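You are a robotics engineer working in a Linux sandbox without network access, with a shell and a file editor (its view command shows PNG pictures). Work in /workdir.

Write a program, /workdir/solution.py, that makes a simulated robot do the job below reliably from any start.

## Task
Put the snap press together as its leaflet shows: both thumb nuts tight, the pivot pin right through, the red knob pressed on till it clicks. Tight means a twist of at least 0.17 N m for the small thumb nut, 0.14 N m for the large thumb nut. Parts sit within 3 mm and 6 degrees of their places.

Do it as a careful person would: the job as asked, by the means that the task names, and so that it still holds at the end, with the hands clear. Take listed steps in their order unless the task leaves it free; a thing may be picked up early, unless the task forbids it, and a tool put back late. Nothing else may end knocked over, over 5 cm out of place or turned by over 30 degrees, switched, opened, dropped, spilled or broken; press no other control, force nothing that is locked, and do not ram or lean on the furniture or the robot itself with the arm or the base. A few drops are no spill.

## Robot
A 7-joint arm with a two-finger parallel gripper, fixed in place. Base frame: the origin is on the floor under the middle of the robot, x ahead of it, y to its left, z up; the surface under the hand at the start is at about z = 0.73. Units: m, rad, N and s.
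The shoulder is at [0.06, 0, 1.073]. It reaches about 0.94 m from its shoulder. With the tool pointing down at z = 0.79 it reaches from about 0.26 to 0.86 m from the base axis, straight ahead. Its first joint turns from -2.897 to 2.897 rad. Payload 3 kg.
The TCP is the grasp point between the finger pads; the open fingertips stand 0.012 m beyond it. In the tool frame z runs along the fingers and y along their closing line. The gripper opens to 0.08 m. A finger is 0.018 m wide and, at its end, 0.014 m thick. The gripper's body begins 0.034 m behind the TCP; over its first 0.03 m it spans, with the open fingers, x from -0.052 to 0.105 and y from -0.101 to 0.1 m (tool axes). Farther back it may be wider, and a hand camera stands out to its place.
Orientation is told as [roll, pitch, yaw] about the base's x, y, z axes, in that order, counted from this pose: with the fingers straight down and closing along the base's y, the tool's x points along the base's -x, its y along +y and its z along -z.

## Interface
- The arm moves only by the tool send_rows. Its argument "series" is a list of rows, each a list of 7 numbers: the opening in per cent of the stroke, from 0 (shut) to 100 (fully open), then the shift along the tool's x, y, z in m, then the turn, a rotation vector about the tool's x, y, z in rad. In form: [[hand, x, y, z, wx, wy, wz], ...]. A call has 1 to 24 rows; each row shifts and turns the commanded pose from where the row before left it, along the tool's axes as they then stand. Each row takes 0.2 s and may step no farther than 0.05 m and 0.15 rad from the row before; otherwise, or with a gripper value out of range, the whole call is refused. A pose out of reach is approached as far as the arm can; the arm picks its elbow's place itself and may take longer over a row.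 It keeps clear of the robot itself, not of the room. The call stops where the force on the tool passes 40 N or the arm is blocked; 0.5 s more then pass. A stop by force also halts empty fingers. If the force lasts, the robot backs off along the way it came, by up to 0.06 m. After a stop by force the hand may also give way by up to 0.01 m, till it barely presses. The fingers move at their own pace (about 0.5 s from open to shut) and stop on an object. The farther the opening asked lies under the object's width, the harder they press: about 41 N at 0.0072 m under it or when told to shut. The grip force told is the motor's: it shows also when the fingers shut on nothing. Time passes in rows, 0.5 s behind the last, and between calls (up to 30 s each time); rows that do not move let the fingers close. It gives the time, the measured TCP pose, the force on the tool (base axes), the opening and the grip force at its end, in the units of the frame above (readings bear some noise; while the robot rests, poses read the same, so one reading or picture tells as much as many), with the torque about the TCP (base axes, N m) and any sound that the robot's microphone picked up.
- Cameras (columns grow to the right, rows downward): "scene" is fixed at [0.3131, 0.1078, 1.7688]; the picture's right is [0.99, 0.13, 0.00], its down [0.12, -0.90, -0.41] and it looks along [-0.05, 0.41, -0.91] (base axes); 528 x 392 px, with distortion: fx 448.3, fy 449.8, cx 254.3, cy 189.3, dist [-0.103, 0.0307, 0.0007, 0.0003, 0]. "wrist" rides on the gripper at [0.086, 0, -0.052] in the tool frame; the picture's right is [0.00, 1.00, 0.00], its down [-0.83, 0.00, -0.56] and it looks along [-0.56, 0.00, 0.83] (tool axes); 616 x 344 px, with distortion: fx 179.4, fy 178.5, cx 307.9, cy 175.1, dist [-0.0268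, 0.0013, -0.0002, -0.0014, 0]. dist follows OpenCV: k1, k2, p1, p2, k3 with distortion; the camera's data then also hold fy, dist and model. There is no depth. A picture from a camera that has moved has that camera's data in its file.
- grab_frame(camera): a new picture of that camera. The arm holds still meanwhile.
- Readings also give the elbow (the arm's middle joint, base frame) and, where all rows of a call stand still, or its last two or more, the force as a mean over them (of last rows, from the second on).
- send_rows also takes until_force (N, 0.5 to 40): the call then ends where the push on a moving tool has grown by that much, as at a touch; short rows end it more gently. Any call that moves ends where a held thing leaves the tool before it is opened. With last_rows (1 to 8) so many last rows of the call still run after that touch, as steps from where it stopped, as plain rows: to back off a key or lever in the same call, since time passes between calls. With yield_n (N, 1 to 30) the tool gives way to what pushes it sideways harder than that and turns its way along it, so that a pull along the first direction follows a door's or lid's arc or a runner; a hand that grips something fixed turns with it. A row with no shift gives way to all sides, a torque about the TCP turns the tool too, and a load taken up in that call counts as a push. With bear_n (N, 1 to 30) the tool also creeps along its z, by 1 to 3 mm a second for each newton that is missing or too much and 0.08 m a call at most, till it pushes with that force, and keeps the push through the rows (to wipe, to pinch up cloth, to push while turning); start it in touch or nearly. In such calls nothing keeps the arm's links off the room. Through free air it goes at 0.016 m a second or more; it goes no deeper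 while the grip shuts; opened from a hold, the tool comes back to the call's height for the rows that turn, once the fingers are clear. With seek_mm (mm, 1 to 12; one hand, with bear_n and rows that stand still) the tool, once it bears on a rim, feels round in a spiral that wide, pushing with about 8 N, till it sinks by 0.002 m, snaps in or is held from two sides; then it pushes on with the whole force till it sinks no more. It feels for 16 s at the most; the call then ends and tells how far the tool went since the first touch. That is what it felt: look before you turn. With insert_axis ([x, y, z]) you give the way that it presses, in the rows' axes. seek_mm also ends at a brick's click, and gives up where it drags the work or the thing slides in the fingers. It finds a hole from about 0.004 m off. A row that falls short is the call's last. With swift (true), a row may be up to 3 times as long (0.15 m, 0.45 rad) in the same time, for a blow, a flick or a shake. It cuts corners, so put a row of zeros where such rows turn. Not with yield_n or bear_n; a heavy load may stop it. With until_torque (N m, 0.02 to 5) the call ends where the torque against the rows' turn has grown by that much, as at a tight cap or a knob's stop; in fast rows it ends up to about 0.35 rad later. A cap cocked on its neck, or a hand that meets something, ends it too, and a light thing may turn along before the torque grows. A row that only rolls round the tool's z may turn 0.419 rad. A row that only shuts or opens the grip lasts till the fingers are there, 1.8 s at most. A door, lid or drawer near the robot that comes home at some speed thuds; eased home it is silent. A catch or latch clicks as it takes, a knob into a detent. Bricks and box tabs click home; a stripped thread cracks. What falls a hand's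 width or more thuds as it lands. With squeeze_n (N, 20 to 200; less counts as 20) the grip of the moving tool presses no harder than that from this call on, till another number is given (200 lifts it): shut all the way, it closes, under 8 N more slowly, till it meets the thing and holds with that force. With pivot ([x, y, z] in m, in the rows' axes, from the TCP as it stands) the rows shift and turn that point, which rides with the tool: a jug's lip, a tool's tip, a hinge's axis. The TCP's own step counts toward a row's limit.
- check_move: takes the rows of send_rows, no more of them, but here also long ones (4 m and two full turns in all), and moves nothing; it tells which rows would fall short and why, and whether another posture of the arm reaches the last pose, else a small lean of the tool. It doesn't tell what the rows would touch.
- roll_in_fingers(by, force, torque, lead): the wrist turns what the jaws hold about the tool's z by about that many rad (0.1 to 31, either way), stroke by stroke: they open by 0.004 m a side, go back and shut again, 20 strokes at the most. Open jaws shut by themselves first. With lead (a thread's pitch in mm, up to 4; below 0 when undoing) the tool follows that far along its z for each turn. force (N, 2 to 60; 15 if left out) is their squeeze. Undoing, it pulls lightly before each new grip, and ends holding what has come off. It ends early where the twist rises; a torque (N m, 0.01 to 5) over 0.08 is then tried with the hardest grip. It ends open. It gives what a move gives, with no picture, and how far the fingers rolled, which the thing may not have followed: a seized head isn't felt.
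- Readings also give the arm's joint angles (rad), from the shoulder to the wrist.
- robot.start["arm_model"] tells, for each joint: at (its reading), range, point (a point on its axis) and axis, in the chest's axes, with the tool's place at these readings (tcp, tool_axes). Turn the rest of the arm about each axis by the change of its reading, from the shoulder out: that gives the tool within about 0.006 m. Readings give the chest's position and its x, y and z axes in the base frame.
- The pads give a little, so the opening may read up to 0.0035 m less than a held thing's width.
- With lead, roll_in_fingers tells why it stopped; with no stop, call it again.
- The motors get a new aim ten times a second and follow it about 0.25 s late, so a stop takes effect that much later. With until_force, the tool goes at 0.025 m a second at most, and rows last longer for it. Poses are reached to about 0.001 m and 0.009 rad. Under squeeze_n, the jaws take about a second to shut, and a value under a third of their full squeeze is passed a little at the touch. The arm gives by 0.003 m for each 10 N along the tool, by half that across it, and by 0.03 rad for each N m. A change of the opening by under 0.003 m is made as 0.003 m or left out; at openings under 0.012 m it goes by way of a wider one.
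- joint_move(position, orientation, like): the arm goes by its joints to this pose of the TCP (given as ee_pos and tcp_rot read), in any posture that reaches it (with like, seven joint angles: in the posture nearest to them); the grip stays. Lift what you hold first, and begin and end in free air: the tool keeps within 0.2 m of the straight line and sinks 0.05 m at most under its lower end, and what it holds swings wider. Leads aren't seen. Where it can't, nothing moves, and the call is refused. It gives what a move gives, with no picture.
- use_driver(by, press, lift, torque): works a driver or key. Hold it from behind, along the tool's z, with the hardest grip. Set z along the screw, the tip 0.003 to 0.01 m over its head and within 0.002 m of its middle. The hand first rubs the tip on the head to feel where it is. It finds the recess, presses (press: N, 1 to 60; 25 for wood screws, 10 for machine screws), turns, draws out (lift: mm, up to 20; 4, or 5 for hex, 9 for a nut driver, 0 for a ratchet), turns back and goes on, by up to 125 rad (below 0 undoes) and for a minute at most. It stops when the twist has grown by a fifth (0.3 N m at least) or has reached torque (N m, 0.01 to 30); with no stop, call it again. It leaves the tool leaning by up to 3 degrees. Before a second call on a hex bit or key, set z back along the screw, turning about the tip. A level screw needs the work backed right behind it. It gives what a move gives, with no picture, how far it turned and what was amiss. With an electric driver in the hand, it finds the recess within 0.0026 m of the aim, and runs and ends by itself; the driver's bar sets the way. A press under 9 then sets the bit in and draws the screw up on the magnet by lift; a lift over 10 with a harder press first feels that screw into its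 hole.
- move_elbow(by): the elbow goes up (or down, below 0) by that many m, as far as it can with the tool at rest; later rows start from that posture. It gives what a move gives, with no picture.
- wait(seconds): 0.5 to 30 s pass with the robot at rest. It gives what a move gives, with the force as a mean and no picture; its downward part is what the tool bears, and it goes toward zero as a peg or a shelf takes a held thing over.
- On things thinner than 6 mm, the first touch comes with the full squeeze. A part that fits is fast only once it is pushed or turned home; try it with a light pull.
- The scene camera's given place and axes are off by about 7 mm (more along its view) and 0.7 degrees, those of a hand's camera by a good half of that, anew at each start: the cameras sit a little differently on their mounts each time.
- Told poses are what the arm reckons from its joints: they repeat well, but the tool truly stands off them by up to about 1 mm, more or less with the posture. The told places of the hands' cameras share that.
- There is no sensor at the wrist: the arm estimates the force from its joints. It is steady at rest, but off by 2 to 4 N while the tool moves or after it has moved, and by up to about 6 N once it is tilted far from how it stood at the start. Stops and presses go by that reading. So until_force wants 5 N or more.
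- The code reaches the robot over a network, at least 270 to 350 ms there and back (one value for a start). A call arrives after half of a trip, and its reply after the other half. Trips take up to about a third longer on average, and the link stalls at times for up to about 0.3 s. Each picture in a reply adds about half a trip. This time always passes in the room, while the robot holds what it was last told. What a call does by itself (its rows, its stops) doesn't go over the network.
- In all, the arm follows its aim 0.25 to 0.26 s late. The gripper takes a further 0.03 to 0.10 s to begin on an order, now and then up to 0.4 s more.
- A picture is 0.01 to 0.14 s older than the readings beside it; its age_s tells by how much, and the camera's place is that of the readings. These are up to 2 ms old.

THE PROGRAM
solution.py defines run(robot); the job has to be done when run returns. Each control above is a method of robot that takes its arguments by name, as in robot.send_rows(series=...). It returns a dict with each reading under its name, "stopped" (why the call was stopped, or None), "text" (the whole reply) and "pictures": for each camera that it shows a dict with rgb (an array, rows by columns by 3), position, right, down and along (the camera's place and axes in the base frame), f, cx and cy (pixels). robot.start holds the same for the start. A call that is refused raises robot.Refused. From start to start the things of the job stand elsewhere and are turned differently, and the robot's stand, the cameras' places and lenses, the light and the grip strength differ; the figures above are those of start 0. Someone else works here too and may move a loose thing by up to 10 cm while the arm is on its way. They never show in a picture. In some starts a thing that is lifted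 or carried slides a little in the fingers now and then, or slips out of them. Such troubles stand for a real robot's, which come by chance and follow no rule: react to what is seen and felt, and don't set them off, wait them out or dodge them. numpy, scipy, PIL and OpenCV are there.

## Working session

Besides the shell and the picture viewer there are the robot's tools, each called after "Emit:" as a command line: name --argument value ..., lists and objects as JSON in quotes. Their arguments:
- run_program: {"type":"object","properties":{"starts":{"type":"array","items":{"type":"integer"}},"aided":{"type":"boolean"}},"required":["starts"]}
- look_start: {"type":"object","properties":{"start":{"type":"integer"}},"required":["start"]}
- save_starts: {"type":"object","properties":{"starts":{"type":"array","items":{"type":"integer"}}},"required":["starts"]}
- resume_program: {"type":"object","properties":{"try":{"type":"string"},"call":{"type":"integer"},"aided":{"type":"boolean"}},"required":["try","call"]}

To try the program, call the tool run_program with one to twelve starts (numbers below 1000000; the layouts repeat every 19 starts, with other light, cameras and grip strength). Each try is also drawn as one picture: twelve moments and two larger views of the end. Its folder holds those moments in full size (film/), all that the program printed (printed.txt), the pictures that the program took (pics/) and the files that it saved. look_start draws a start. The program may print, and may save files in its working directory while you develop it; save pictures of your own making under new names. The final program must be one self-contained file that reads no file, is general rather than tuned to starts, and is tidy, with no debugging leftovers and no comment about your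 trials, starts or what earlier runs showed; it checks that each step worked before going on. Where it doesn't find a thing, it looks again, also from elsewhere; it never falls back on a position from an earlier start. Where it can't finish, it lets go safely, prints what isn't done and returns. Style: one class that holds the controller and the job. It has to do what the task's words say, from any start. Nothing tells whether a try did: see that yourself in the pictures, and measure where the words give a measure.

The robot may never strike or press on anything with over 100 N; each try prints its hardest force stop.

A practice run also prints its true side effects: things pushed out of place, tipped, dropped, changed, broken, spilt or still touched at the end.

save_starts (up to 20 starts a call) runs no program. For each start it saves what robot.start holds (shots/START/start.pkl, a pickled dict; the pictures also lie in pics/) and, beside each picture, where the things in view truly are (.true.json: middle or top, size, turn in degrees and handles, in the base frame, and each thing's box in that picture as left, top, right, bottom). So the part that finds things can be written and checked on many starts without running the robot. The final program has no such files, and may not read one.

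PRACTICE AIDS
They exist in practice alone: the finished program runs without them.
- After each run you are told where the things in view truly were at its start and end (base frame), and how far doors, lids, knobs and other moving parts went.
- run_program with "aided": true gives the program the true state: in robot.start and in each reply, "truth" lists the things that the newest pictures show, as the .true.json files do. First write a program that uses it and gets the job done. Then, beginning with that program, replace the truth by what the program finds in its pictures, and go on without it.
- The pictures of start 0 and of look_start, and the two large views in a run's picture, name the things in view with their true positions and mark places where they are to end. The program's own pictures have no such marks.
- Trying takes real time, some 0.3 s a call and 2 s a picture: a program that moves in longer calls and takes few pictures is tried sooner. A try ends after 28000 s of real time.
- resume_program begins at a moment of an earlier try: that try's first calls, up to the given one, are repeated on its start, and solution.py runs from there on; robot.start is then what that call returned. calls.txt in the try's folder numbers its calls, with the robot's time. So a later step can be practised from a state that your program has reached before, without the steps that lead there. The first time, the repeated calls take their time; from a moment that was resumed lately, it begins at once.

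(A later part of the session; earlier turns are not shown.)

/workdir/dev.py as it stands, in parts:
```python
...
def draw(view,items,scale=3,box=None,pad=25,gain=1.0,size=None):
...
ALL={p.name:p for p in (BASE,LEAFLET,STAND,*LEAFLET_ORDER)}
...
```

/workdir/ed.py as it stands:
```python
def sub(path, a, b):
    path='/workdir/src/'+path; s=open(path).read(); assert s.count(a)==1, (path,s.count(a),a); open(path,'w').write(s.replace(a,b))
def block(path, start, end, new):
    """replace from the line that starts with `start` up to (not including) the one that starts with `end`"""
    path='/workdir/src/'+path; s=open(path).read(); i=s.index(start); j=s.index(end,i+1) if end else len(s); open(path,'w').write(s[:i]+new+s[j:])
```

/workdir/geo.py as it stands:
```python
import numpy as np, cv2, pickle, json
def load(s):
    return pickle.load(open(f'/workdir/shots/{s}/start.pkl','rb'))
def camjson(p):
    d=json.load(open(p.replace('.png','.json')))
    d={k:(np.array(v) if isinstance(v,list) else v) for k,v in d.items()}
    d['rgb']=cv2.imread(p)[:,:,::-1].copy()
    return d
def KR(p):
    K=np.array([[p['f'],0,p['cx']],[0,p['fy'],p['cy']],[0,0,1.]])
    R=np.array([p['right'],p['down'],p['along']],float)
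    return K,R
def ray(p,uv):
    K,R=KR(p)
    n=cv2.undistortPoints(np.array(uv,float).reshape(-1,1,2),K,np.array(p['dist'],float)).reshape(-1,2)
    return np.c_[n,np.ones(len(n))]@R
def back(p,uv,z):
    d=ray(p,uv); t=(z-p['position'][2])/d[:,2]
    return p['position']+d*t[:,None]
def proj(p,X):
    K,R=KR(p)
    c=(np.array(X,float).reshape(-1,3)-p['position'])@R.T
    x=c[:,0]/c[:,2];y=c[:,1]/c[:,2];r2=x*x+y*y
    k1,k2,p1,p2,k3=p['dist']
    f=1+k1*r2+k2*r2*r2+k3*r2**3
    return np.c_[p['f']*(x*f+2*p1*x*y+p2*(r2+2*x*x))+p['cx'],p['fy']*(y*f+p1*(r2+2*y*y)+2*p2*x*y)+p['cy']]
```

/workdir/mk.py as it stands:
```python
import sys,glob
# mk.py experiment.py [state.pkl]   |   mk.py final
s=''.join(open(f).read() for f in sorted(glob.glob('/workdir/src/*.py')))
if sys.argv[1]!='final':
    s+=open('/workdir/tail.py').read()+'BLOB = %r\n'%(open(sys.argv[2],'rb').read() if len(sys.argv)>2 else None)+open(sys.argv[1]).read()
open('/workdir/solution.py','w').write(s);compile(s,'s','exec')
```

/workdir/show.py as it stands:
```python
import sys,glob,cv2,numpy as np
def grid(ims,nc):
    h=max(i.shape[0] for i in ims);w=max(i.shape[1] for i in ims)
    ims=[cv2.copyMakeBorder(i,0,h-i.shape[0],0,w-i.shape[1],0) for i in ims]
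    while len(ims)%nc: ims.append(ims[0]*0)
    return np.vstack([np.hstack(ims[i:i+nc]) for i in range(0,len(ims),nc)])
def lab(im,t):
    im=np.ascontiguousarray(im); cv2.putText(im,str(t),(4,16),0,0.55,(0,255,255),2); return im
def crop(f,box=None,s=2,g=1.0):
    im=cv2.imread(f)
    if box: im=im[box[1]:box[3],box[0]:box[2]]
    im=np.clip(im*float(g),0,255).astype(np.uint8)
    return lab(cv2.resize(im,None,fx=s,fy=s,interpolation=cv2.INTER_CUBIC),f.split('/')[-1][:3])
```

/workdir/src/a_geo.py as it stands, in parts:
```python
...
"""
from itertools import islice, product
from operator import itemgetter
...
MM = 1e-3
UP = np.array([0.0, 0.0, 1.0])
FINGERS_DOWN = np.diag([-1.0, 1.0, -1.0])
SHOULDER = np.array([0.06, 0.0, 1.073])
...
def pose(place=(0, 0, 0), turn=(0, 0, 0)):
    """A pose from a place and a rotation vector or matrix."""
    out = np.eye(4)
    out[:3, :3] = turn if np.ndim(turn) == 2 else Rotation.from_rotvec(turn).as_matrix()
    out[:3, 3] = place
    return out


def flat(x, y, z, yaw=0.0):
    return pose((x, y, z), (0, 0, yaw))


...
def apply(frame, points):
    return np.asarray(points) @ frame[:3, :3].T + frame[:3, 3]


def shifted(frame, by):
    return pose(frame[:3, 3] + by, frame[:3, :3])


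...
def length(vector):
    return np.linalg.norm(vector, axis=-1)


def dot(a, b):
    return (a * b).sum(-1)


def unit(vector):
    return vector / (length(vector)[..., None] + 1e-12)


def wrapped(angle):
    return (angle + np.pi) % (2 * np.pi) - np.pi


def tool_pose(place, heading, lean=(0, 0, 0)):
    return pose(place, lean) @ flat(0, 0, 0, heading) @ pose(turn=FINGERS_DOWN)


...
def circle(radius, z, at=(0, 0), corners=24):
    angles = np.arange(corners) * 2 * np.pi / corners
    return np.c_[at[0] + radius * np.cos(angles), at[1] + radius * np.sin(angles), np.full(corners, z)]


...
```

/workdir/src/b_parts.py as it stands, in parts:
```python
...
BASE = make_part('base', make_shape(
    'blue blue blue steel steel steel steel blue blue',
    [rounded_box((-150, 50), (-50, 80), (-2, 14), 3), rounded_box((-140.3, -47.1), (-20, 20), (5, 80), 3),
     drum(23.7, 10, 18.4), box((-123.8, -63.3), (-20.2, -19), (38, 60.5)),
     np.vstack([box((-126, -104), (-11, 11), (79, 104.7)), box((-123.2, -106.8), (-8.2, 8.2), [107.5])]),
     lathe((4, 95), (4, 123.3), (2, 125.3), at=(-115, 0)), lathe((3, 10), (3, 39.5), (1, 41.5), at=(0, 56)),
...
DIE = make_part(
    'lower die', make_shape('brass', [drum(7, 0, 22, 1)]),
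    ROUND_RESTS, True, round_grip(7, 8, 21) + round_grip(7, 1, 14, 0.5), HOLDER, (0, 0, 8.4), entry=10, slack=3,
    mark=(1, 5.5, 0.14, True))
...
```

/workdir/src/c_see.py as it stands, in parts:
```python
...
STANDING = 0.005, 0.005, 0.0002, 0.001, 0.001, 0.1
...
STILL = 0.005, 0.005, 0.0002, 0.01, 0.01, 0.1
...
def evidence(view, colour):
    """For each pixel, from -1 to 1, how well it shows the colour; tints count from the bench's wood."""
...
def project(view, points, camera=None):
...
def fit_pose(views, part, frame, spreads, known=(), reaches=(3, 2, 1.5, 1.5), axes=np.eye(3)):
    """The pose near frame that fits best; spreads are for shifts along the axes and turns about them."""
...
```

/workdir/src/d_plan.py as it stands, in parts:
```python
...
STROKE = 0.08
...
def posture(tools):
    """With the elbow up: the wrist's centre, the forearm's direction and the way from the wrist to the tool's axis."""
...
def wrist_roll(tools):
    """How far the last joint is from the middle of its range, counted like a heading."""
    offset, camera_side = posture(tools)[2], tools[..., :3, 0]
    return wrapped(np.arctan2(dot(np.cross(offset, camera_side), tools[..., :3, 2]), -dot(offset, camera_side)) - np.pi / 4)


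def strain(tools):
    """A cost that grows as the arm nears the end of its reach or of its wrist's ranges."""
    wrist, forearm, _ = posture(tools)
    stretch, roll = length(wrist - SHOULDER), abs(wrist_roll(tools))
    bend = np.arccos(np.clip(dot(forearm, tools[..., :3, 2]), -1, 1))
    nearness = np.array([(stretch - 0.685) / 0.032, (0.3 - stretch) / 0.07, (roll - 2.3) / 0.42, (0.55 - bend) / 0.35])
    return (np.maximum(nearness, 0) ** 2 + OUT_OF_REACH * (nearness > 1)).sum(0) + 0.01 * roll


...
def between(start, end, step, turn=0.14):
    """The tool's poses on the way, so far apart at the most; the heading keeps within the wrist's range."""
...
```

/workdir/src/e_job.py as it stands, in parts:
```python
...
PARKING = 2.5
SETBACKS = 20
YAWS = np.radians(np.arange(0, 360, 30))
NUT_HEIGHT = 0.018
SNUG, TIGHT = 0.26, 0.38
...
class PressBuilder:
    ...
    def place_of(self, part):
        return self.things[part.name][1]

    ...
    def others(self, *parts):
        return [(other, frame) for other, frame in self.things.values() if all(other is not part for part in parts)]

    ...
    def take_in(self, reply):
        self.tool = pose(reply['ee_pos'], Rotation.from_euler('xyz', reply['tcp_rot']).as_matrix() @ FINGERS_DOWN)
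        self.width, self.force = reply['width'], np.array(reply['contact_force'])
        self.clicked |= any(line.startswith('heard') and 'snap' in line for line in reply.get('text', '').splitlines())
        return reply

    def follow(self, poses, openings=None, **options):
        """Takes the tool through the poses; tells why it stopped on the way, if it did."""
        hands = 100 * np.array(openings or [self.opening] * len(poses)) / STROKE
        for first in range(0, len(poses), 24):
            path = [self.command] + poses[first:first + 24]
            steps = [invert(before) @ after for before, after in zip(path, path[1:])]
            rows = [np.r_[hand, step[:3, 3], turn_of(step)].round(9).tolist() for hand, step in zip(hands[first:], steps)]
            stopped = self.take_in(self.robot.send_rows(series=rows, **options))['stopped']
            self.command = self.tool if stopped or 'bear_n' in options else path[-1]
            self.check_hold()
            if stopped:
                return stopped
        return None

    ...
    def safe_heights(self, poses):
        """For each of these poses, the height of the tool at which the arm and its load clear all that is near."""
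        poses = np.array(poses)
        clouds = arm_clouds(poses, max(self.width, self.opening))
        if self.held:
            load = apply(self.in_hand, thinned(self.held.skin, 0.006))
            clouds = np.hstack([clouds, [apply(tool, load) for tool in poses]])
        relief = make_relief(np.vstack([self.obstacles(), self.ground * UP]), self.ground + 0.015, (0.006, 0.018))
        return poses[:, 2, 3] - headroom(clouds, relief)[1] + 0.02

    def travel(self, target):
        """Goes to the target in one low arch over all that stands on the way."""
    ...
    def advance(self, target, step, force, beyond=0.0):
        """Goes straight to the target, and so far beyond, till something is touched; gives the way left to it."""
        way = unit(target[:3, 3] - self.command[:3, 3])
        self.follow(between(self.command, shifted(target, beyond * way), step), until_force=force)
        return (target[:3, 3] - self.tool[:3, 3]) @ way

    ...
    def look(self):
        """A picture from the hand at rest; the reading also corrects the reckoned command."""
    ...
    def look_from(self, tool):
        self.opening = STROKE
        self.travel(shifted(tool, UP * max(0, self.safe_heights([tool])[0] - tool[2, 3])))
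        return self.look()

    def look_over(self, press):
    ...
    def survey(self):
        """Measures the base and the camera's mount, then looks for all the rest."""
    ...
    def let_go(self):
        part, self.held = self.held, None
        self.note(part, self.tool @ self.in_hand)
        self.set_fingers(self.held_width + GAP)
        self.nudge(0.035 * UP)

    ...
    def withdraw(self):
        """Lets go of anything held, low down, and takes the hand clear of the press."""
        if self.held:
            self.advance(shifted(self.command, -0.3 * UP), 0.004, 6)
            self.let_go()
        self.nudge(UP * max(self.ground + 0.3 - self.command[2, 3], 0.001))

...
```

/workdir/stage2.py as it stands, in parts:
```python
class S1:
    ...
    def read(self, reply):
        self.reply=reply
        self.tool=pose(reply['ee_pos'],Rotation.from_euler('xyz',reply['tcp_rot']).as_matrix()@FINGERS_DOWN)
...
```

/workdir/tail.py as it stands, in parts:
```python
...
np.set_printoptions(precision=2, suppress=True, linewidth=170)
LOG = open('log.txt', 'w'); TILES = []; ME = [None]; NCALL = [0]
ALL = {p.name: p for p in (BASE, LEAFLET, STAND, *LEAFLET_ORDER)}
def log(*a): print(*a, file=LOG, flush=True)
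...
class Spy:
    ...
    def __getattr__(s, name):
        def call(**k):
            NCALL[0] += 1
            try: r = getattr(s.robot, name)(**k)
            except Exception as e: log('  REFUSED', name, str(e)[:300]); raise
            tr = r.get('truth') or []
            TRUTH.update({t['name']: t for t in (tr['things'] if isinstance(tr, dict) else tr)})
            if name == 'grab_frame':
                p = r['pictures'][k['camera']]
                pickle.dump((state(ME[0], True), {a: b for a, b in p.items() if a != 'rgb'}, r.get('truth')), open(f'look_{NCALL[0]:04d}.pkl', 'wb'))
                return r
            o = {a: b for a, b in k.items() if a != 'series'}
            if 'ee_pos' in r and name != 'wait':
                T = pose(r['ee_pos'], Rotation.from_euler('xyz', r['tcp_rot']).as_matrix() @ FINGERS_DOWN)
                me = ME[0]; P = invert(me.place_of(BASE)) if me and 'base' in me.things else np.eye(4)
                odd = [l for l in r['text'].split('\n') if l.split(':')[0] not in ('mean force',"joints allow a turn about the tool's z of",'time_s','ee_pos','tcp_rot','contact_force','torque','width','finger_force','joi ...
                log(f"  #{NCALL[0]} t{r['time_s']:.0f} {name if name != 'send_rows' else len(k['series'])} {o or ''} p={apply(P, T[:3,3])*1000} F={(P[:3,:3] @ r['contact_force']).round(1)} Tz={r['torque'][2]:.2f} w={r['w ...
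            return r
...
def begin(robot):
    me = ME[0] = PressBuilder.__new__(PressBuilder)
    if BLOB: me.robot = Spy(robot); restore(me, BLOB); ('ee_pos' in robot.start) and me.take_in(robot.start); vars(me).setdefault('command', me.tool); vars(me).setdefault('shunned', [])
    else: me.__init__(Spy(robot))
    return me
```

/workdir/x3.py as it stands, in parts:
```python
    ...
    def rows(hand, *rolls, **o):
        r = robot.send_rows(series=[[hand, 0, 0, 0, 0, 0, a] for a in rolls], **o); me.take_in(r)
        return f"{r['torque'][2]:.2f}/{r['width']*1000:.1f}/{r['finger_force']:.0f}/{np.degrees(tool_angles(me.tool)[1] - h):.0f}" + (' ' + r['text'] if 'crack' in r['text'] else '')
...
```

```bash
cd /workdir && python3 - <<'E'
exec(open('ed.py').read())
sub('e_job.py',"""            stopped = self.take_in(self.robot.send_rows(series=rows, **options))['stopped']
""","""            reply = self.take_in(self.robot.send_rows(series=rows, **options))
            stopped = reply['stopped'] or 'out of reach' in reply['text'] and 'out of reach'
""")
s=open('tail.py').read()
s=s.replace("""            o = {a: b for a, b in k.items() if a != 'series'}
""","""            o = {a: b for a, b in k.items() if a != 'series'}
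            if name == 'send_rows':
                print(NCALL[0], *r['ee_pos'], *r['tcp_rot'], *[l.split('[')[1].strip(']').replace(',', '') for l in r['text'].split('\\n') if l.startswith('joint angles')], int('out of reach' in r['text']), file=JOINTS, flush=True)
""").replace("LOG = open('log.txt', 'w');","LOG = open('log.txt', 'w'); JOINTS = open('joints.txt', 'w');")
s=s.replace("vars(me).setdefault('shunned', [])","vars(me).setdefault('shunned', []); vars(me).setdefault('strayed', [])")
open('tail.py','w').write(s)
E
cat > x7.py <<'E'
def run(robot):
    me = begin(robot)
    me.survey()
    rng = np.random.default_rng(int(robot.start['pictures']['wrist']['rgb'].sum()))
    me.opening = 0.03
    n = 0
    while n < 110:
        spot = apply(me.place_of(BASE), (rng.uniform(-0.3, 0.3), rng.uniform(-0.35, -0.05), 0.03))
        tool = tool_pose(spot, rng.uniform(-np.pi, np.pi)) @ pose(turn=(0, rng.choice([0, 1, 1]) * rng.uniform(-0.9, 0.6), 0))
        tool = shifted(tool, UP * max(0, me.safe_heights([tool])[0] - tool[2, 3]))
        w, f, o = posture(tool)
        if not 0.27 < length(w - SHOULDER) < 0.7 or abs(wrist_roll(tool)) > 2.5: continue
        n += 1
        try: me.travel(tool); ok = 1
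        except RuntimeError as e: ok = 0
        log('TARGET', NCALL[0], ok, *tool[:3].ravel().round(4))
    me.withdraw()
E
python3 mk.py x7.py
```

```text
(no output)
```

Emit:
run_program --starts '[8,11]'

```text
start 8: the program ran to its end; ended at 789 s after 195 calls; force stops 0; side effects: none; picture: runs/023_start8/film.png
truly, at the start (base frame, m): die holder middle [0.457, 0.063, 0.74], turned -58.0 degrees; lower die middle [0.716, 0.297, 0.741], turned 74.0 degrees; hem guide middle [0.775, 0.134, 0.743], turned 115.0 degrees; press head middle [0.548, 0.255, 0.774], turned -19.0 degrees; return spring middle [0.68, -0.245, 0.743], turned -118.0 degrees; press ram middle [0.619, -0.013, 0.772], turned 80.0 degrees; press lever middle [0.549, -0.225, 0.745], turned 175.0 degrees; pivot pin middle [0.774, -0.231, 0.76], turned -70.0 degrees; small thumb nut middle [0.666, 0.153, 0.739], turned -108.0 degrees; large thumb nut middle [0.544, -0.107, 0.739], turned 6.0 degrees; palm knob middle [0.612, -0.082, 0.743], turned 14.0 degrees
truly, at the end (base frame, m): die holder middle [0.457, 0.063, 0.74], turned -58.0 degrees; lower die middle [0.716, 0.297, 0.741], turned 74.0 degrees; hem guide middle [0.775, 0.134, 0.743], turned 115.0 degrees; press head middle [0.548, 0.255, 0.774], turned -19.0 degrees; return spring middle [0.68, -0.245, 0.743], turned -118.0 degrees; press ram middle [0.619, -0.013, 0.772], turned 80.0 degrees; press lever middle [0.549, -0.225, 0.745], turned 175.0 degrees; pivot pin middle [0.774, -0.231, 0.76], turned -70.0 degrees; small thumb nut middle [0.666, 0.153, 0.739], turned -108.0 degrees; large thumb nut middle [0.544, -0.107, 0.739], turned 6.0 degrees; palm knob middle [0.612, -0.082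, 0.743], turned 14.0 degrees; cone holder middle [0.585, -0.51, 0.75], turned -90.0 degrees; tool stand middle [0.765, -0.206, 0.753], turned -70.0 degrees; cone holder middle [0.585, -0.578, 0.75], turned -90.0 degrees; cone seat middle [0.73, -0.462, 0.735], turned -90.0 degrees; cone seat middle [0.685, -0.54, 0.735], turned -90.0 degrees

start 11: the program ran to its end; ended at 699 s after 180 calls; force stops 0; side effects: none; picture: runs/023_start11/film.png
truly, at the start (base frame, m): die holder middle [0.176, 0.515, 0.74], turned 80.0 degrees; lower die middle [0.41, 0.508, 0.741], turned 61.0 degrees; hem guide middle [0.161, 0.654, 0.743], turned -103.0 degrees; press head middle [0.402, 0.667, 0.774], turned -103.0 degrees; return spring middle [0.533, 0.331, 0.743], turned 150.0 degrees; press ram middle [0.751, 0.421, 0.772], turned 82.0 degrees; press lever middle [0.682, 0.208, 0.745], turned 136.0 degrees; pivot pin middle [0.672, 0.327, 0.76], turned -33.0 degrees; small thumb nut middle [0.398, 0.456, 0.739], turned 62.0 degrees; large thumb nut middle [0.472, 0.394, 0.739], turned -169.0 degrees; palm knob middle [0.415, 0.269, 0.743], turned 7.0 degrees
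truly, at the end (base frame, m): die holder middle [0.176, 0.515, 0.74], turned 80.0 degrees; lower die middle [0.41, 0.508, 0.741], turned 61.0 degrees; hem guide middle [0.161, 0.654, 0.743], turned -103.0 degrees; press head middle [0.402, 0.667, 0.774], turned -103.0 degrees; return spring middle [0.533, 0.331, 0.743], turned 150.0 degrees; press ram middle [0.751, 0.421, 0.772], turned 82.0 degrees; press lever middle [0.682, 0.208, 0.745], turned 136.0 degrees; pivot pin middle [0.672, 0.327, 0.76], turned -33.0 degrees; small thumb nut middle [0.398, 0.456, 0.739], turned 62.0 degrees; large thumb nut middle [0.472, 0.394, 0.739], turned -169.0 degrees; palm knob middle [0.415, 0.269, 0.743], turned 7.0 degrees; tool stand middle [0.65, 0.342, 0.753], turned -33.0 degrees; snap press leaflet middle [0.667, 0.69, 0.863], turned -42.0 degrees
```

```bash
cd /workdir && cat > t24.py <<'E'
exec(open('dev.py').read())
def model(T):
    w,fo,o=posture(T);side=unit(np.cross(w-SHOULDER,UP));neutral=np.cross(side,fo)
    e=unit(T[:3,2]-(T[:3,2]@fo)*fo)
    return np.arccos(np.clip(fo@T[:3,2],-1,1)),np.arctan2(e@side,-e@neutral),wrist_roll(T),length(w-SHOULDER)
for d in sorted(glob.glob(f'runs/{sys.argv[1]}*')):
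    J={int(r[0]):r for r in np.loadtxt(d+'/joints.txt')};prev=None;rows=[]
    L=open(d+'/log.txt').read().split('\n')
    for i,l in enumerate(L):
        if l.startswith('TARGET'):
            w=l.split();n=int(w[1]);T=np.eye(4);T[:3]=np.array(w[3:],float).reshape(3,4);m=model(T);q=J[n][7:14]
            if w[2]=='0' or abs(m[1])>1.5 or q[5]<0.1 or abs(q[2])>0.8:
                why=[x.split('(row')[1][4:30] for x in L[i-3:i] if 'out of reach' in x and '(row' in x] if w[2]=='0' else ''
                print(n,w[2],np.array(m),q[2:],why)
            rows.append([*m,*q])
    print(len(rows))
E
python3 t24.py 023
```

```text
42 1 [0.26 1.68 0.64 0.39] [-0.17  2.4  -1.33  0.19 -1.07] 
46 1 [ 1.07 -1.    1.81  0.47] [ 0.81  2.25  0.53  0.77 -2.32] 
56 1 [ 0.17 -3.05 -1.85  0.37] [-0.03  2.44  2.53  0.09  0.52] 
58 1 [ 0.77 -1.57  1.78  0.38] [-0.03  2.49  1.57  0.77 -2.63] 
69 1 [ 0.32 -2.15 -1.66  0.35] [-0.74  2.57  1.96  0.55  0.77] 
74 1 [ 0.18 -2.25 -0.04  0.46] [-0.36  2.07  1.56  0.27 -1.64] 
76 1 [ 0.3  -2.25  1.03  0.53] [-0.23  1.89  1.98  0.35 -2.16] 
87 1 [ 0.34 -3.14 -1.34  0.41] [ 0.4   2.35  0.77 -0.42 -0.68] 
88 1 [0.29 1.24 0.38 0.36] [-0.74  2.63  0.14  0.08 -1.9 ] 
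94 1 [ 0.09  2.82 -0.95  0.32] [-0.28  2.59  1.21  0.04 -0.79] 
103 1 [ 0.1  -2.49 -0.55  0.38] [-0.23  2.36  1.29  0.11 -1.27] 
104 1 [ 0.25 -2.85  0.13  0.34] [ 0.13  2.38  1.95  0.01 -2.11] 
121 1 [ 0.75  0.54 -0.45  0.38] [-0.83  2.52  0.1   0.65 -0.79] 
124 1 [0.28 1.26 0.79 0.47] [-0.52  2.25 -0.18  0.07 -2.02] 
133 1 [0.19 2.61 1.6  0.33] [-0.5   2.65 -0.59 -0.17 -2.15] 
141 1 [ 0.17 -2.21 -0.14  0.45] [ 0.34  2.24  0.48 -0.09 -0.87] 
160 1 [ 0.06  0.04 -0.79  0.5 ] [-0.15  2.06  0.56  0.1  -0.42] 
161 1 [0.37 1.86 0.03 0.34] [-0.98  2.76 -0.38 -0.2  -1.52] 
174 1 [0.11 0.79 1.33 0.33] [-0.26  2.69 -0.12  0.06 -2.27] 
176 1 [ 0.26 -2.73  0.28  0.47] [ 0.64  2.16  0.7  -0.32 -1.17] 
110
37 1 [ 0.48 -2.28  1.73  0.45] [ 1.14  2.44  0.46 -0.53 -1.58] 
38 1 [ 0.72 -2.05  1.95  0.33] [ 1.18  2.83  0.25 -0.41 -1.75] 
50 1 [ 0.28 -2.86  2.04  0.5 ] [-0.77  2.16  2.54  0.48 -2.23] 
54 1 [ 0.18  0.   -1.1   0.33] [-1.07  2.53  1.33  0.67 -0.58] 
55 1 [ 0.53 -0.   -2.23  0.45] [-1.23  2.15  1.18  1.    0.71] 
56 1 [ 0.49  0.08 -0.36  0.46] [-1.04  2.15  1.1   0.87 -1.18] 
57 1 [ 0.28  0.   -0.18  0.4 ] [-0.92  2.35  1.14  0.63 -1.38] 
58 1 [ 0.63  0.05 -0.36  0.46] [-1.04  2.16  0.8   0.83 -0.99] 
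59 1 [ 0.39 -0.    0.37  0.46] [-0.85  2.17  1.02  0.67 -1.83] 
60 1 [0.38 0.51 0.25 0.38] [-0.97  2.48  0.83  0.48 -1.97] 
61 1 [ 0.29 -0.4   1.14  0.36] [-0.89  2.49  1.1   0.58 -2.42] 
63 1 [ 0.51 -0.   -2.18  0.52] [-1.07  1.9   1.25  0.99  0.69] 
64 1 [ 0.52 -0.   -0.76  0.52] [-0.94  1.92  1.07  0.86 -0.66] 
65 1 [ 0.49 -1.17 -1.43  0.35] [-0.97  2.57  1.46  0.87  0.44] 
66 1 [0.08 2.97 1.96 0.48] [-1.15  2.33  2.25  0.56 -1.6 ] 
67 1 [ 0.26  0.   -1.29  0.38] [-1.1   2.39  1.34  0.8  -0.37] 
71 1 [ 0.67  0.14 -0.41  0.5 ] [-1.1   1.99  1.07  1.06 -1.12] 
72 1 [0.44 0.29 1.07 0.52] [-0.87  1.94  0.96  0.68 -2.64] 
74 1 [ 0.21  0.   -2.35  0.36] [-1.17  2.45  1.45  0.89  0.65] 
78 1 [ 0.5   0.07 -2.24  0.43] [-1.3   2.23  1.22  1.02  0.64] 
80 1 [ 0.09 -2.48  2.47  0.35] [ 0.24  2.57  0.42 -0.07 -3.66] 
90 1 [0.26 1.91 0.41 0.33] [-0.89  2.73 -0.69 -0.14 -1.46] 
98 1 [ 0.85 -1.34  1.57  0.52] [ 1.04  2.1  -0.01  0.34 -1.61] 
99 1 [ 0.48 -0.37  2.03  0.34] [ 0.96  2.63 -0.62  0.55 -2.12] 
100 1 [ 0.75 -1.44  1.69  0.41] [ 1.11  2.51 -0.06  0.17 -1.57] 
102 1 [ 0.25 -2.75 -1.2   0.42] [ 0.29  2.35  2.86  0.19 -0.02] 
107 1 [ 0.35  0.36 -2.15  0.47] [-0.81  2.15  0.93  0.53  0.49] 
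111 1 [ 0.13 -2.9  -0.56  0.31] [ 0.09  2.59  1.24 -0.04 -1.21] 
118 1 [ 0.39 -2.08 -1.58  0.39] [-0.45  2.43  1.97  0.53  0.69] 
122 1 [ 0.74  0.09 -0.26  0.58] [-0.86  1.69  0.85  0.96 -1.05] 
123 1 [ 0.71 -0.34 -1.3   0.47] [-0.95  2.1   1.07  1.09  0.08] 
127 1 [ 0.26 -3.07  0.39  0.34] [-0.61  2.46  2.03  0.26 -1.93] 
130 1 [ 0.62  0.   -1.94  0.55] [-0.86  1.8   0.92  0.87  0.62] 
132 1 [ 0.24  1.23 -2.25  0.44] [-0.92  2.21  1.25  0.38  0.04] 
137 1 [ 0.59 -0.   -2.15  0.49] [-1.03  2.06  0.94  0.86  0.76] 
139 1 [ 0.22  0.   -1.41  0.36] [-0.83  2.48  1.08  0.48 -0.14] 
140 1 [ 0.66 -0.44 -1.35  0.45] [-0.88  2.19  1.06  1.    0.18] 
146 1 [ 0.59 -0.36 -2.31  0.51] [-0.9   1.98  1.06  0.9   1.12] 
149 1 [ 0.41 -1.99  1.36  0.45] [-0.47  2.24  1.92  0.56 -2.27] 
151 1 [ 0.56 -0.   -1.9   0.55] [-0.9   1.81  1.05  0.88  0.5 ] 
167 1 [ 1.03 -0.08 -0.92  0.58] [-0.87  1.69  0.81  1.27 -0.29] 
168 1 [ 0.88  0.   -0.78  0.38] [-0.92  2.46  0.59  1.02 -0.46] 
175 1 [ 0.28 -2.76  1.98  0.41] [-0.19  2.42  2.63  0.31 -2.74] 
182 1 [ 0.56  1.37 -0.24  0.34] [-0.99  2.7  -0.64  0.15 -0.92] 
184 1 [ 0.55 -1.81  1.75  0.35] [ 0.67  2.56  1.7   0.35 -2.71] 
191 1 [0.41 2.98 2.46 0.37] [ 0.56  2.57 -2.86  0.46 -3.5 ] 
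110
```

```bash
cd /workdir && cat > t24.py <<'E'
exec(open('dev.py').read())
D=np.vstack([np.loadtxt(f) for f in glob.glob('runs/023*/joints.txt')])
T=np.array([pose(r[1:4],Rotation.from_euler('xyz',r[4:7]).as_matrix()@FINGERS_DOWN) for r in D]);q=D[:,7:14]
for k in (0,.15,.3,.45,.6,1):
    def posture(tools):
        fingers = tools[..., :3, 2]
        flange = tools[..., :3, 3] - 0.207 * fingers - SHOULDER
        forearm = unit(flange * [1, 1, 0]) - UP / 2
        side = unit(np.cross(flange, UP))
        for _ in range(3):
            ahead = forearm + k * np.cross(side, forearm)
            offset = unit(ahead - dot(ahead, fingers)[..., None] * fingers)
            wrist = flange - 0.088 * offset
            stretch = length(wrist)[..., None]
            dip = np.arccos(np.minimum((stretch ** 2 + 0.0476) / (0.7856 * stretch), 1)) + 0.21
            forearm = unit(wrist) * np.cos(dip) + unit(np.cross(wrist, np.cross(wrist, UP))) * np.sin(dip)
        return wrist + SHOULDER, forearm, offset
    e=abs(wrapped(-wrist_roll(T)-np.pi/4-q[:,6]));print(k,np.percentile(e,[25,50,75,90,97,100]))
E
python3 t24.py
```

```text
0 [0.09 0.24 0.49 0.74 0.97 2.88]
0.15 [0.11 0.26 0.5  0.72 1.06 2.22]
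0.3 [0.1  0.29 0.53 0.74 1.25 2.12]
0.45 [0.11 0.3  0.54 0.77 1.37 2.34]
0.6 [0.11 0.31 0.56 0.78 1.66 2.51]
1 [0.13 0.35 0.6  0.88 1.56 2.49]
```

```bash
cd /workdir && python3 - <<'E'
exec(open('ed.py').read())
sub('d_plan.py',"""    nearness = np.array([(stretch - 0.685) / 0.032, (0.3 - stretch) / 0.07, (roll - 2.3) / 0.42, (0.55 - bend) / 0.35])
""","""    backward = dot(np.cross(unit(np.cross(wrist - SHOULDER, UP)), forearm), tools[..., :3, 2])
    nearness = np.array([(stretch - 0.685) / 0.032, (0.3 - stretch) / 0.07, (roll - 2.3) / 0.42, (0.55 - bend) / 0.35,
                         (backward + 0.1) / 0.3])
""")
sub('e_job.py',"""        self.opening = STROKE
        self.travel(shifted(tool, UP * max(0, self.safe_heights([tool])[0] - tool[2, 3])))
        return self.look()
""","""        \"\"\"A picture from this pose, or from as near to it as the hand can come.\"\"\"
        self.opening = STROKE
        with suppress(RuntimeError):
            self.travel(shifted(tool, UP * max(0, self.safe_heights([tool])[0] - tool[2, 3])))
        return self.look()
""")
sub('a_geo.py',"from itertools","from contextlib import suppress\nfrom itertools")
E
python3 lg.py 022_start11 64 84 | cut -c1-220; cat > t23.py <<'E'
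exec(open('dev.py').read())
ims=[]
me,v=look('022_start11',56);ims.append(draw(v,[(DIE,me.place_of(DIE))],pad=90,size=400,gain=1.2))
me,v=look('022_start11',49);ims.append(draw(v,[(DIE,me.tool@me.in_hand)],pad=90,size=400,gain=1.2))
cv2.imwrite('v/a.png',grid(ims,2))
E
python3 t23.py
```

```text
#65 t146 9 p=[-6.68 -115.07 57.25] F=[2.3 -0.3 -0.9] Tz=0.06 w=44.0/0
fit large thumb nut s=0.91 d(tool)=[0.62 0.45 -0.18] r=[-0 0 0] -> [-10.11 -113.39 -0.76][-0.1 -0.1 45]
colour 0.94
track large thumb nut TRUE off=[-0.06 -0.52 -0.2] tilt 0/0 at [-10.45 -112.97 8.44]
#68 t149 1 p=[-7.23 -115.22 43.15] F=[1.6 -0.4 -0.5] Tz=0.01 w=44.0/0
#69 t151 7 {uf: 7} p=[-7.28 -115.3 18.25] F=[2.3 -0.8 0.6] Tz=0.19 w=44.0/0
advance -> -0.5
fit large thumb nut s=0.88 d(tool)=[0.24 -0.18 -0.36] r=[0 -0 -0] -> [-9.7 -113.42 -0.54][-0.1 -0.1 45]
colour 0.86
track large thumb nut TRUE off=[0.21 -0.83 0.02] tilt 0/0 at [-10.45 -112.97 8.44]
#72 t154 1 {uf: 7} p=[-6.57 -115.3 18.55] F=[1.6 -0.6 0.6] Tz=0.04 w=44.0/0
advance -> 0.4
#73 t156 3 p=[-6.36 -115.37 18.35] F=[2.1 -0.8 0.4] Tz=0.00 w=33.2/27
#74 t157 3 p=[-5.61 -116.41 48.65] F=[-0 1.4 -0.3] Tz=0.06 w=33.2/26
#75 t163 24 p=[149.67 -189.44 72.77] F=[1.3 -0.4 -1.4] Tz=0.22 w=33.2/27
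#76 t164 20 p=[168.48 -197.63 77.6] F=[2.1 -0.4 -1] Tz=0.13 w=33.2/27 out of reach, approached as far as the arm can: row 3 (row 3: joint 6 at its end (1 is at the shoulder); short by 0.00 m and 0.05 rad)
refit large thumb nut s=0.75 d=[-0.21 0.18 -0.25] r=[-0 0 0] -> [164.09 -184.94 63.8][5.6 53.9 -94.9] 0.2s
#79 t167 18 {uf: 7} p=[172.79 -196.85 79.7] F=[2.1 -0.1 -1.8] Tz=0.13 w=33.2/26 out of reach, approached as far as the arm can: row 2 (row 2: joint 6 at its end (1 is at the shoulder); short by 0.00 m and 0.03 rad)
advance -> 126.7
#80 t169 3 p=[172.79 -196.85 79.6] F=[2.1 -0.1 -1.7] Tz=0.12 w=43.1/0
#81 t170 3 p=[166.92 -198.34 83.9] F=[1.8 -0.1 -1.4] Tz=0.05 w=43.1/0 out of reach, approached as far as the arm can: row 1 (row 1: joint 6 at its end (1 is at the shoulder); short by 0.00 m and 0.0 rad)
move 8.76
== park large thumb nut state 81
#82 t172 24 p=[167.13 -197.84 83.9] F=[1.8 0.4 -1.4] Tz=0.25 w=43.1/0 out of reach, approached as far as the arm can: row 3 (row 3: joint 6 at its end (1 is at the shoulder); short by 0.00 m and 0.10 rad)
#83 t177 22 p=[130.67 -168.36 114.84] F=[1.2 0.6 -1.6] Tz=-0.05 w=43.1/0
fit large thumb nut s=0.21 d(tool)=[0.21 0.47 0.08] r=[0.1 0.2 -1.3] -> [173.48 -193.03 16.6][8.6 100.2 -78.7]
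colour -0.98
!! track large thumb nut the large thumb nut is not where it was
!! park large thumb nut the large thumb nut is not where it was
!! the large thumb nut is not where it was
== recover state 85
```

View /workdir/v/a.png

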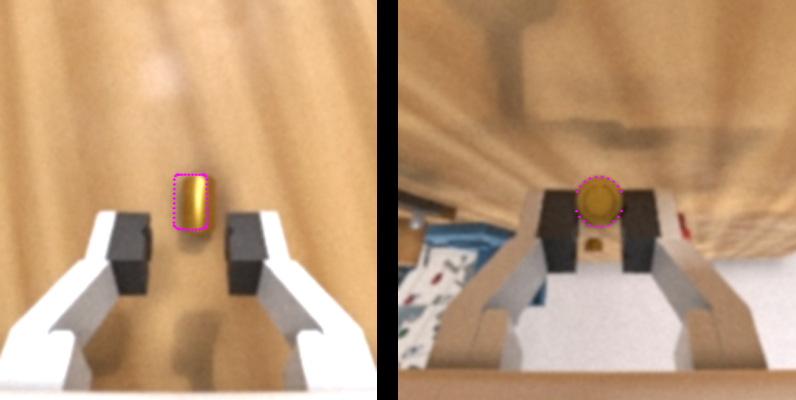

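```bash
cd /workdir && python3 - <<'E'
exec(open('ed.py').read())
sub('e_job.py',"""reply['stopped'] or 'out of reach' in reply['text'] and 'out of reach'""","""reply['stopped'] or (TOO_FAR if TOO_FAR in reply['text'] else None)""")
sub('e_job.py',"SETBACKS = 20\n","SETBACKS = 20\nTOO_FAR = 'out of reach'\n")
sub('e_job.py',"""        self.follow(between(self.command, shifted(target, beyond * way), step), until_force=force)
""","""        if self.follow(between(self.command, shifted(target, beyond * way), step), until_force=force) == TOO_FAR:
            raise RuntimeError(f'the way is blocked: {TOO_FAR}')
""")
sub('e_job.py',"""        if self.held:
            self.advance(shifted(self.command, -0.3 * UP), 0.004, 6)
            self.let_go()
""","""        if self.held:
            with suppress(RuntimeError):
                self.advance(shifted(self.command, -0.3 * UP), 0.004, 6)
        if self.held:
            self.let_go()
""")
E
cat > t23.py <<'E'
exec(open('dev.py').read())
me,v=look('022_start11',56);F=me.place_of(DIE);c=project(v,apply(F,DIE.middle)).astype(int)
print(v.image[c[1],c[0]-14:c[0]+16:2].round().astype(int).T)
print(v.tints[c[1],c[0]-14:c[0]+16:2].T)
print(evidence(v,'brass')[c[1],c[0]-14:c[0]+16:2])
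print(fit_pose([v],DIE,F,STILL,[],(4,3,2,1.5,1.5))[1], [ (t['centre']-apply(F,DIE.middle))*1000 for t in me.truth if t['name']==DIE.name])
E
python3 t23.py; grep -h -A1 -E 'fit (lower die|small thumb nut|pivot pin)' runs/021*/log.txt | grep -B1 -E 'colour (-|0.[0-2])' | grep -v '^--' | paste - - | sed -E 's/ +/ /g; s/d\(tool.*->//' | head -30
```

```text
[[179 173 161 149 133 123 122 136 177 245 206 142 123 123 128]
 [143 137 127 118 101  86  79  96 145 220 171 102  83  81  92]
 [102  97  90  85  73  48  25  31  66 131  86  32  25  34  58]]
[[-0.02 -0.01 -0.01 -0.01  0.02  0.1   0.16  0.09 -0.04 -0.13 -0.06  0.08  0.13  0.16  0.08]
 [-0.04 -0.03 -0.04 -0.05 -0.05  0.17  0.65  0.66  0.38  0.14  0.29  0.68  0.69  0.41  0.07]
 [ 0.02 -0.02 -0.09 -0.16 -0.31 -0.46 -0.54 -0.35  0.03  0.44  0.19 -0.3  -0.49 -0.52 -0.4 ]]
[-1.   -1.   -1.   -1.   -1.   -0.48  1.    1.    1.   -0.82  0.73  1.    1.    1.   -1.  ]
0.7247782094987686 [array([-4.25,  0.07, -0.11])]
 fit lower die s=0.79  [-346.91 -327.26 6.8 ][ 90. 89.9 127. ]	 colour 0.20
 fit pivot pin s=0.72  [170.6 36.02 29.9 ][-83.6 59. 83.3]	 colour 0.00
 fit lower die s=0.61  [-301.47 80.87 6.89][ 107.9 33.5 -107.5]	 colour 0.25
 fit small thumb nut s=0.27  [-45.86 32.5 9.27][ 0.4 -1.8 -120.6]	 colour 0.00
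 fit small thumb nut s=0.67  [-90.03 54.18 9.07][ 0.4 1.9 156.9]	 colour 0.00
 fit small thumb nut s=0.53  [-89.98 54.29 9.08][ 0.4 1.9 156.9]	 colour 0.00
 fit small thumb nut s=0.62  [-89.2 55.29 9.69][-0.3 -1.5 45.5]	 colour 0.00
 fit small thumb nut s=0.58  [-89.25 55.57 9.69][-0.3 -1.5 45.5]	 colour 0.00
 fit small thumb nut s=0.58  [-89.1 56.12 9.1 ][-0.4 -1.5 44.8]	 colour 0.00
```

```bash
cd /workdir && cat > t23.py <<'E'
exec(open('dev.py').read())
import re
ims=[]
for d in sorted(glob.glob('runs/022*')):
    for m in re.finditer(r'PEER (.*) (upright|flipped) look (\d+)',open(d+'/log.txt').read()):
        part=ALL[m[1]];me,v=look(d[5:],int(m[3]));F=me.place_of(part)
        if F[2,2]<0: F=F@flat(0,0,part.skin[:,2].max())@pose(turn=(np.pi,0,0))
        F,_=fit_pose([v],part,F,STANDING,me.others(part));out=[]
        for lo,hi in ((1,5.5),(1,5),(2,5.5)) if part is DIE else (part.mark[:2],):
            radii=np.linspace(lo,hi,16);P=np.array([circle(r,part.skin[:,2].max()/MM) for r in radii])*MM
            light=map_coordinates(v.tints[...,2],project(v,apply(F,P)).transpose(2,0,1)[::-1],order=1)
            steps=np.ptp(light-np.outer(radii,np.polyfit(radii,light,1)[0]),axis=0);out.append(np.percentile(steps,[50,80]))
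        print(d[5:],m[1],m[2],*out)
        if part is DIE: ims.append(draw(v,[],box=(*(project(v,apply(F,[0,0,.022]))-26).astype(int),*(project(v,apply(F,[0,0,.022]))+26).astype(int)),size=160))
cv2.imwrite('v/a.png',grid(ims,8))
E
python3 t23.py
```

```text
022_start10 lower die upright [0.15 0.23] [0.12 0.2 ] [0.16 0.25]
022_start10 large thumb nut upright [0.01 0.01]
022_start10 large thumb nut upright [0.02 0.03]
022_start10 large thumb nut flipped [0.17 0.32]
022_start10 large thumb nut flipped [0.14 0.26]
022_start11 lower die upright [0.16 0.25] [0.11 0.19] [0.16 0.27]
022_start11 large thumb nut upright [0.03 0.03]
022_start11 large thumb nut upright [0.03 0.04]
022_start3 lower die upright [0.19 0.24] [0.1  0.17] [0.19 0.24]
022_start3 lower die upright [0.1  0.17] [0.08 0.1 ] [0.11 0.18]
022_start3 large thumb nut upright [0.02 0.02]
022_start3 large thumb nut flipped [0.19 0.41]
022_start3 large thumb nut flipped [0.13 0.35]
022_start8 lower die upright [0.14 0.2 ] [0.09 0.13] [0.14 0.19]
022_start8 lower die upright [0.12 0.21] [0.09 0.14] [0.12 0.22]
022_start8 lower die flipped [0.05 0.06] [0.04 0.05] [0.04 0.05]
022_start8 lower die flipped [0.04 0.07] [0.03 0.04] [0.04 0.07]
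022_start8 large thumb nut upright [0.06 0.07]
```

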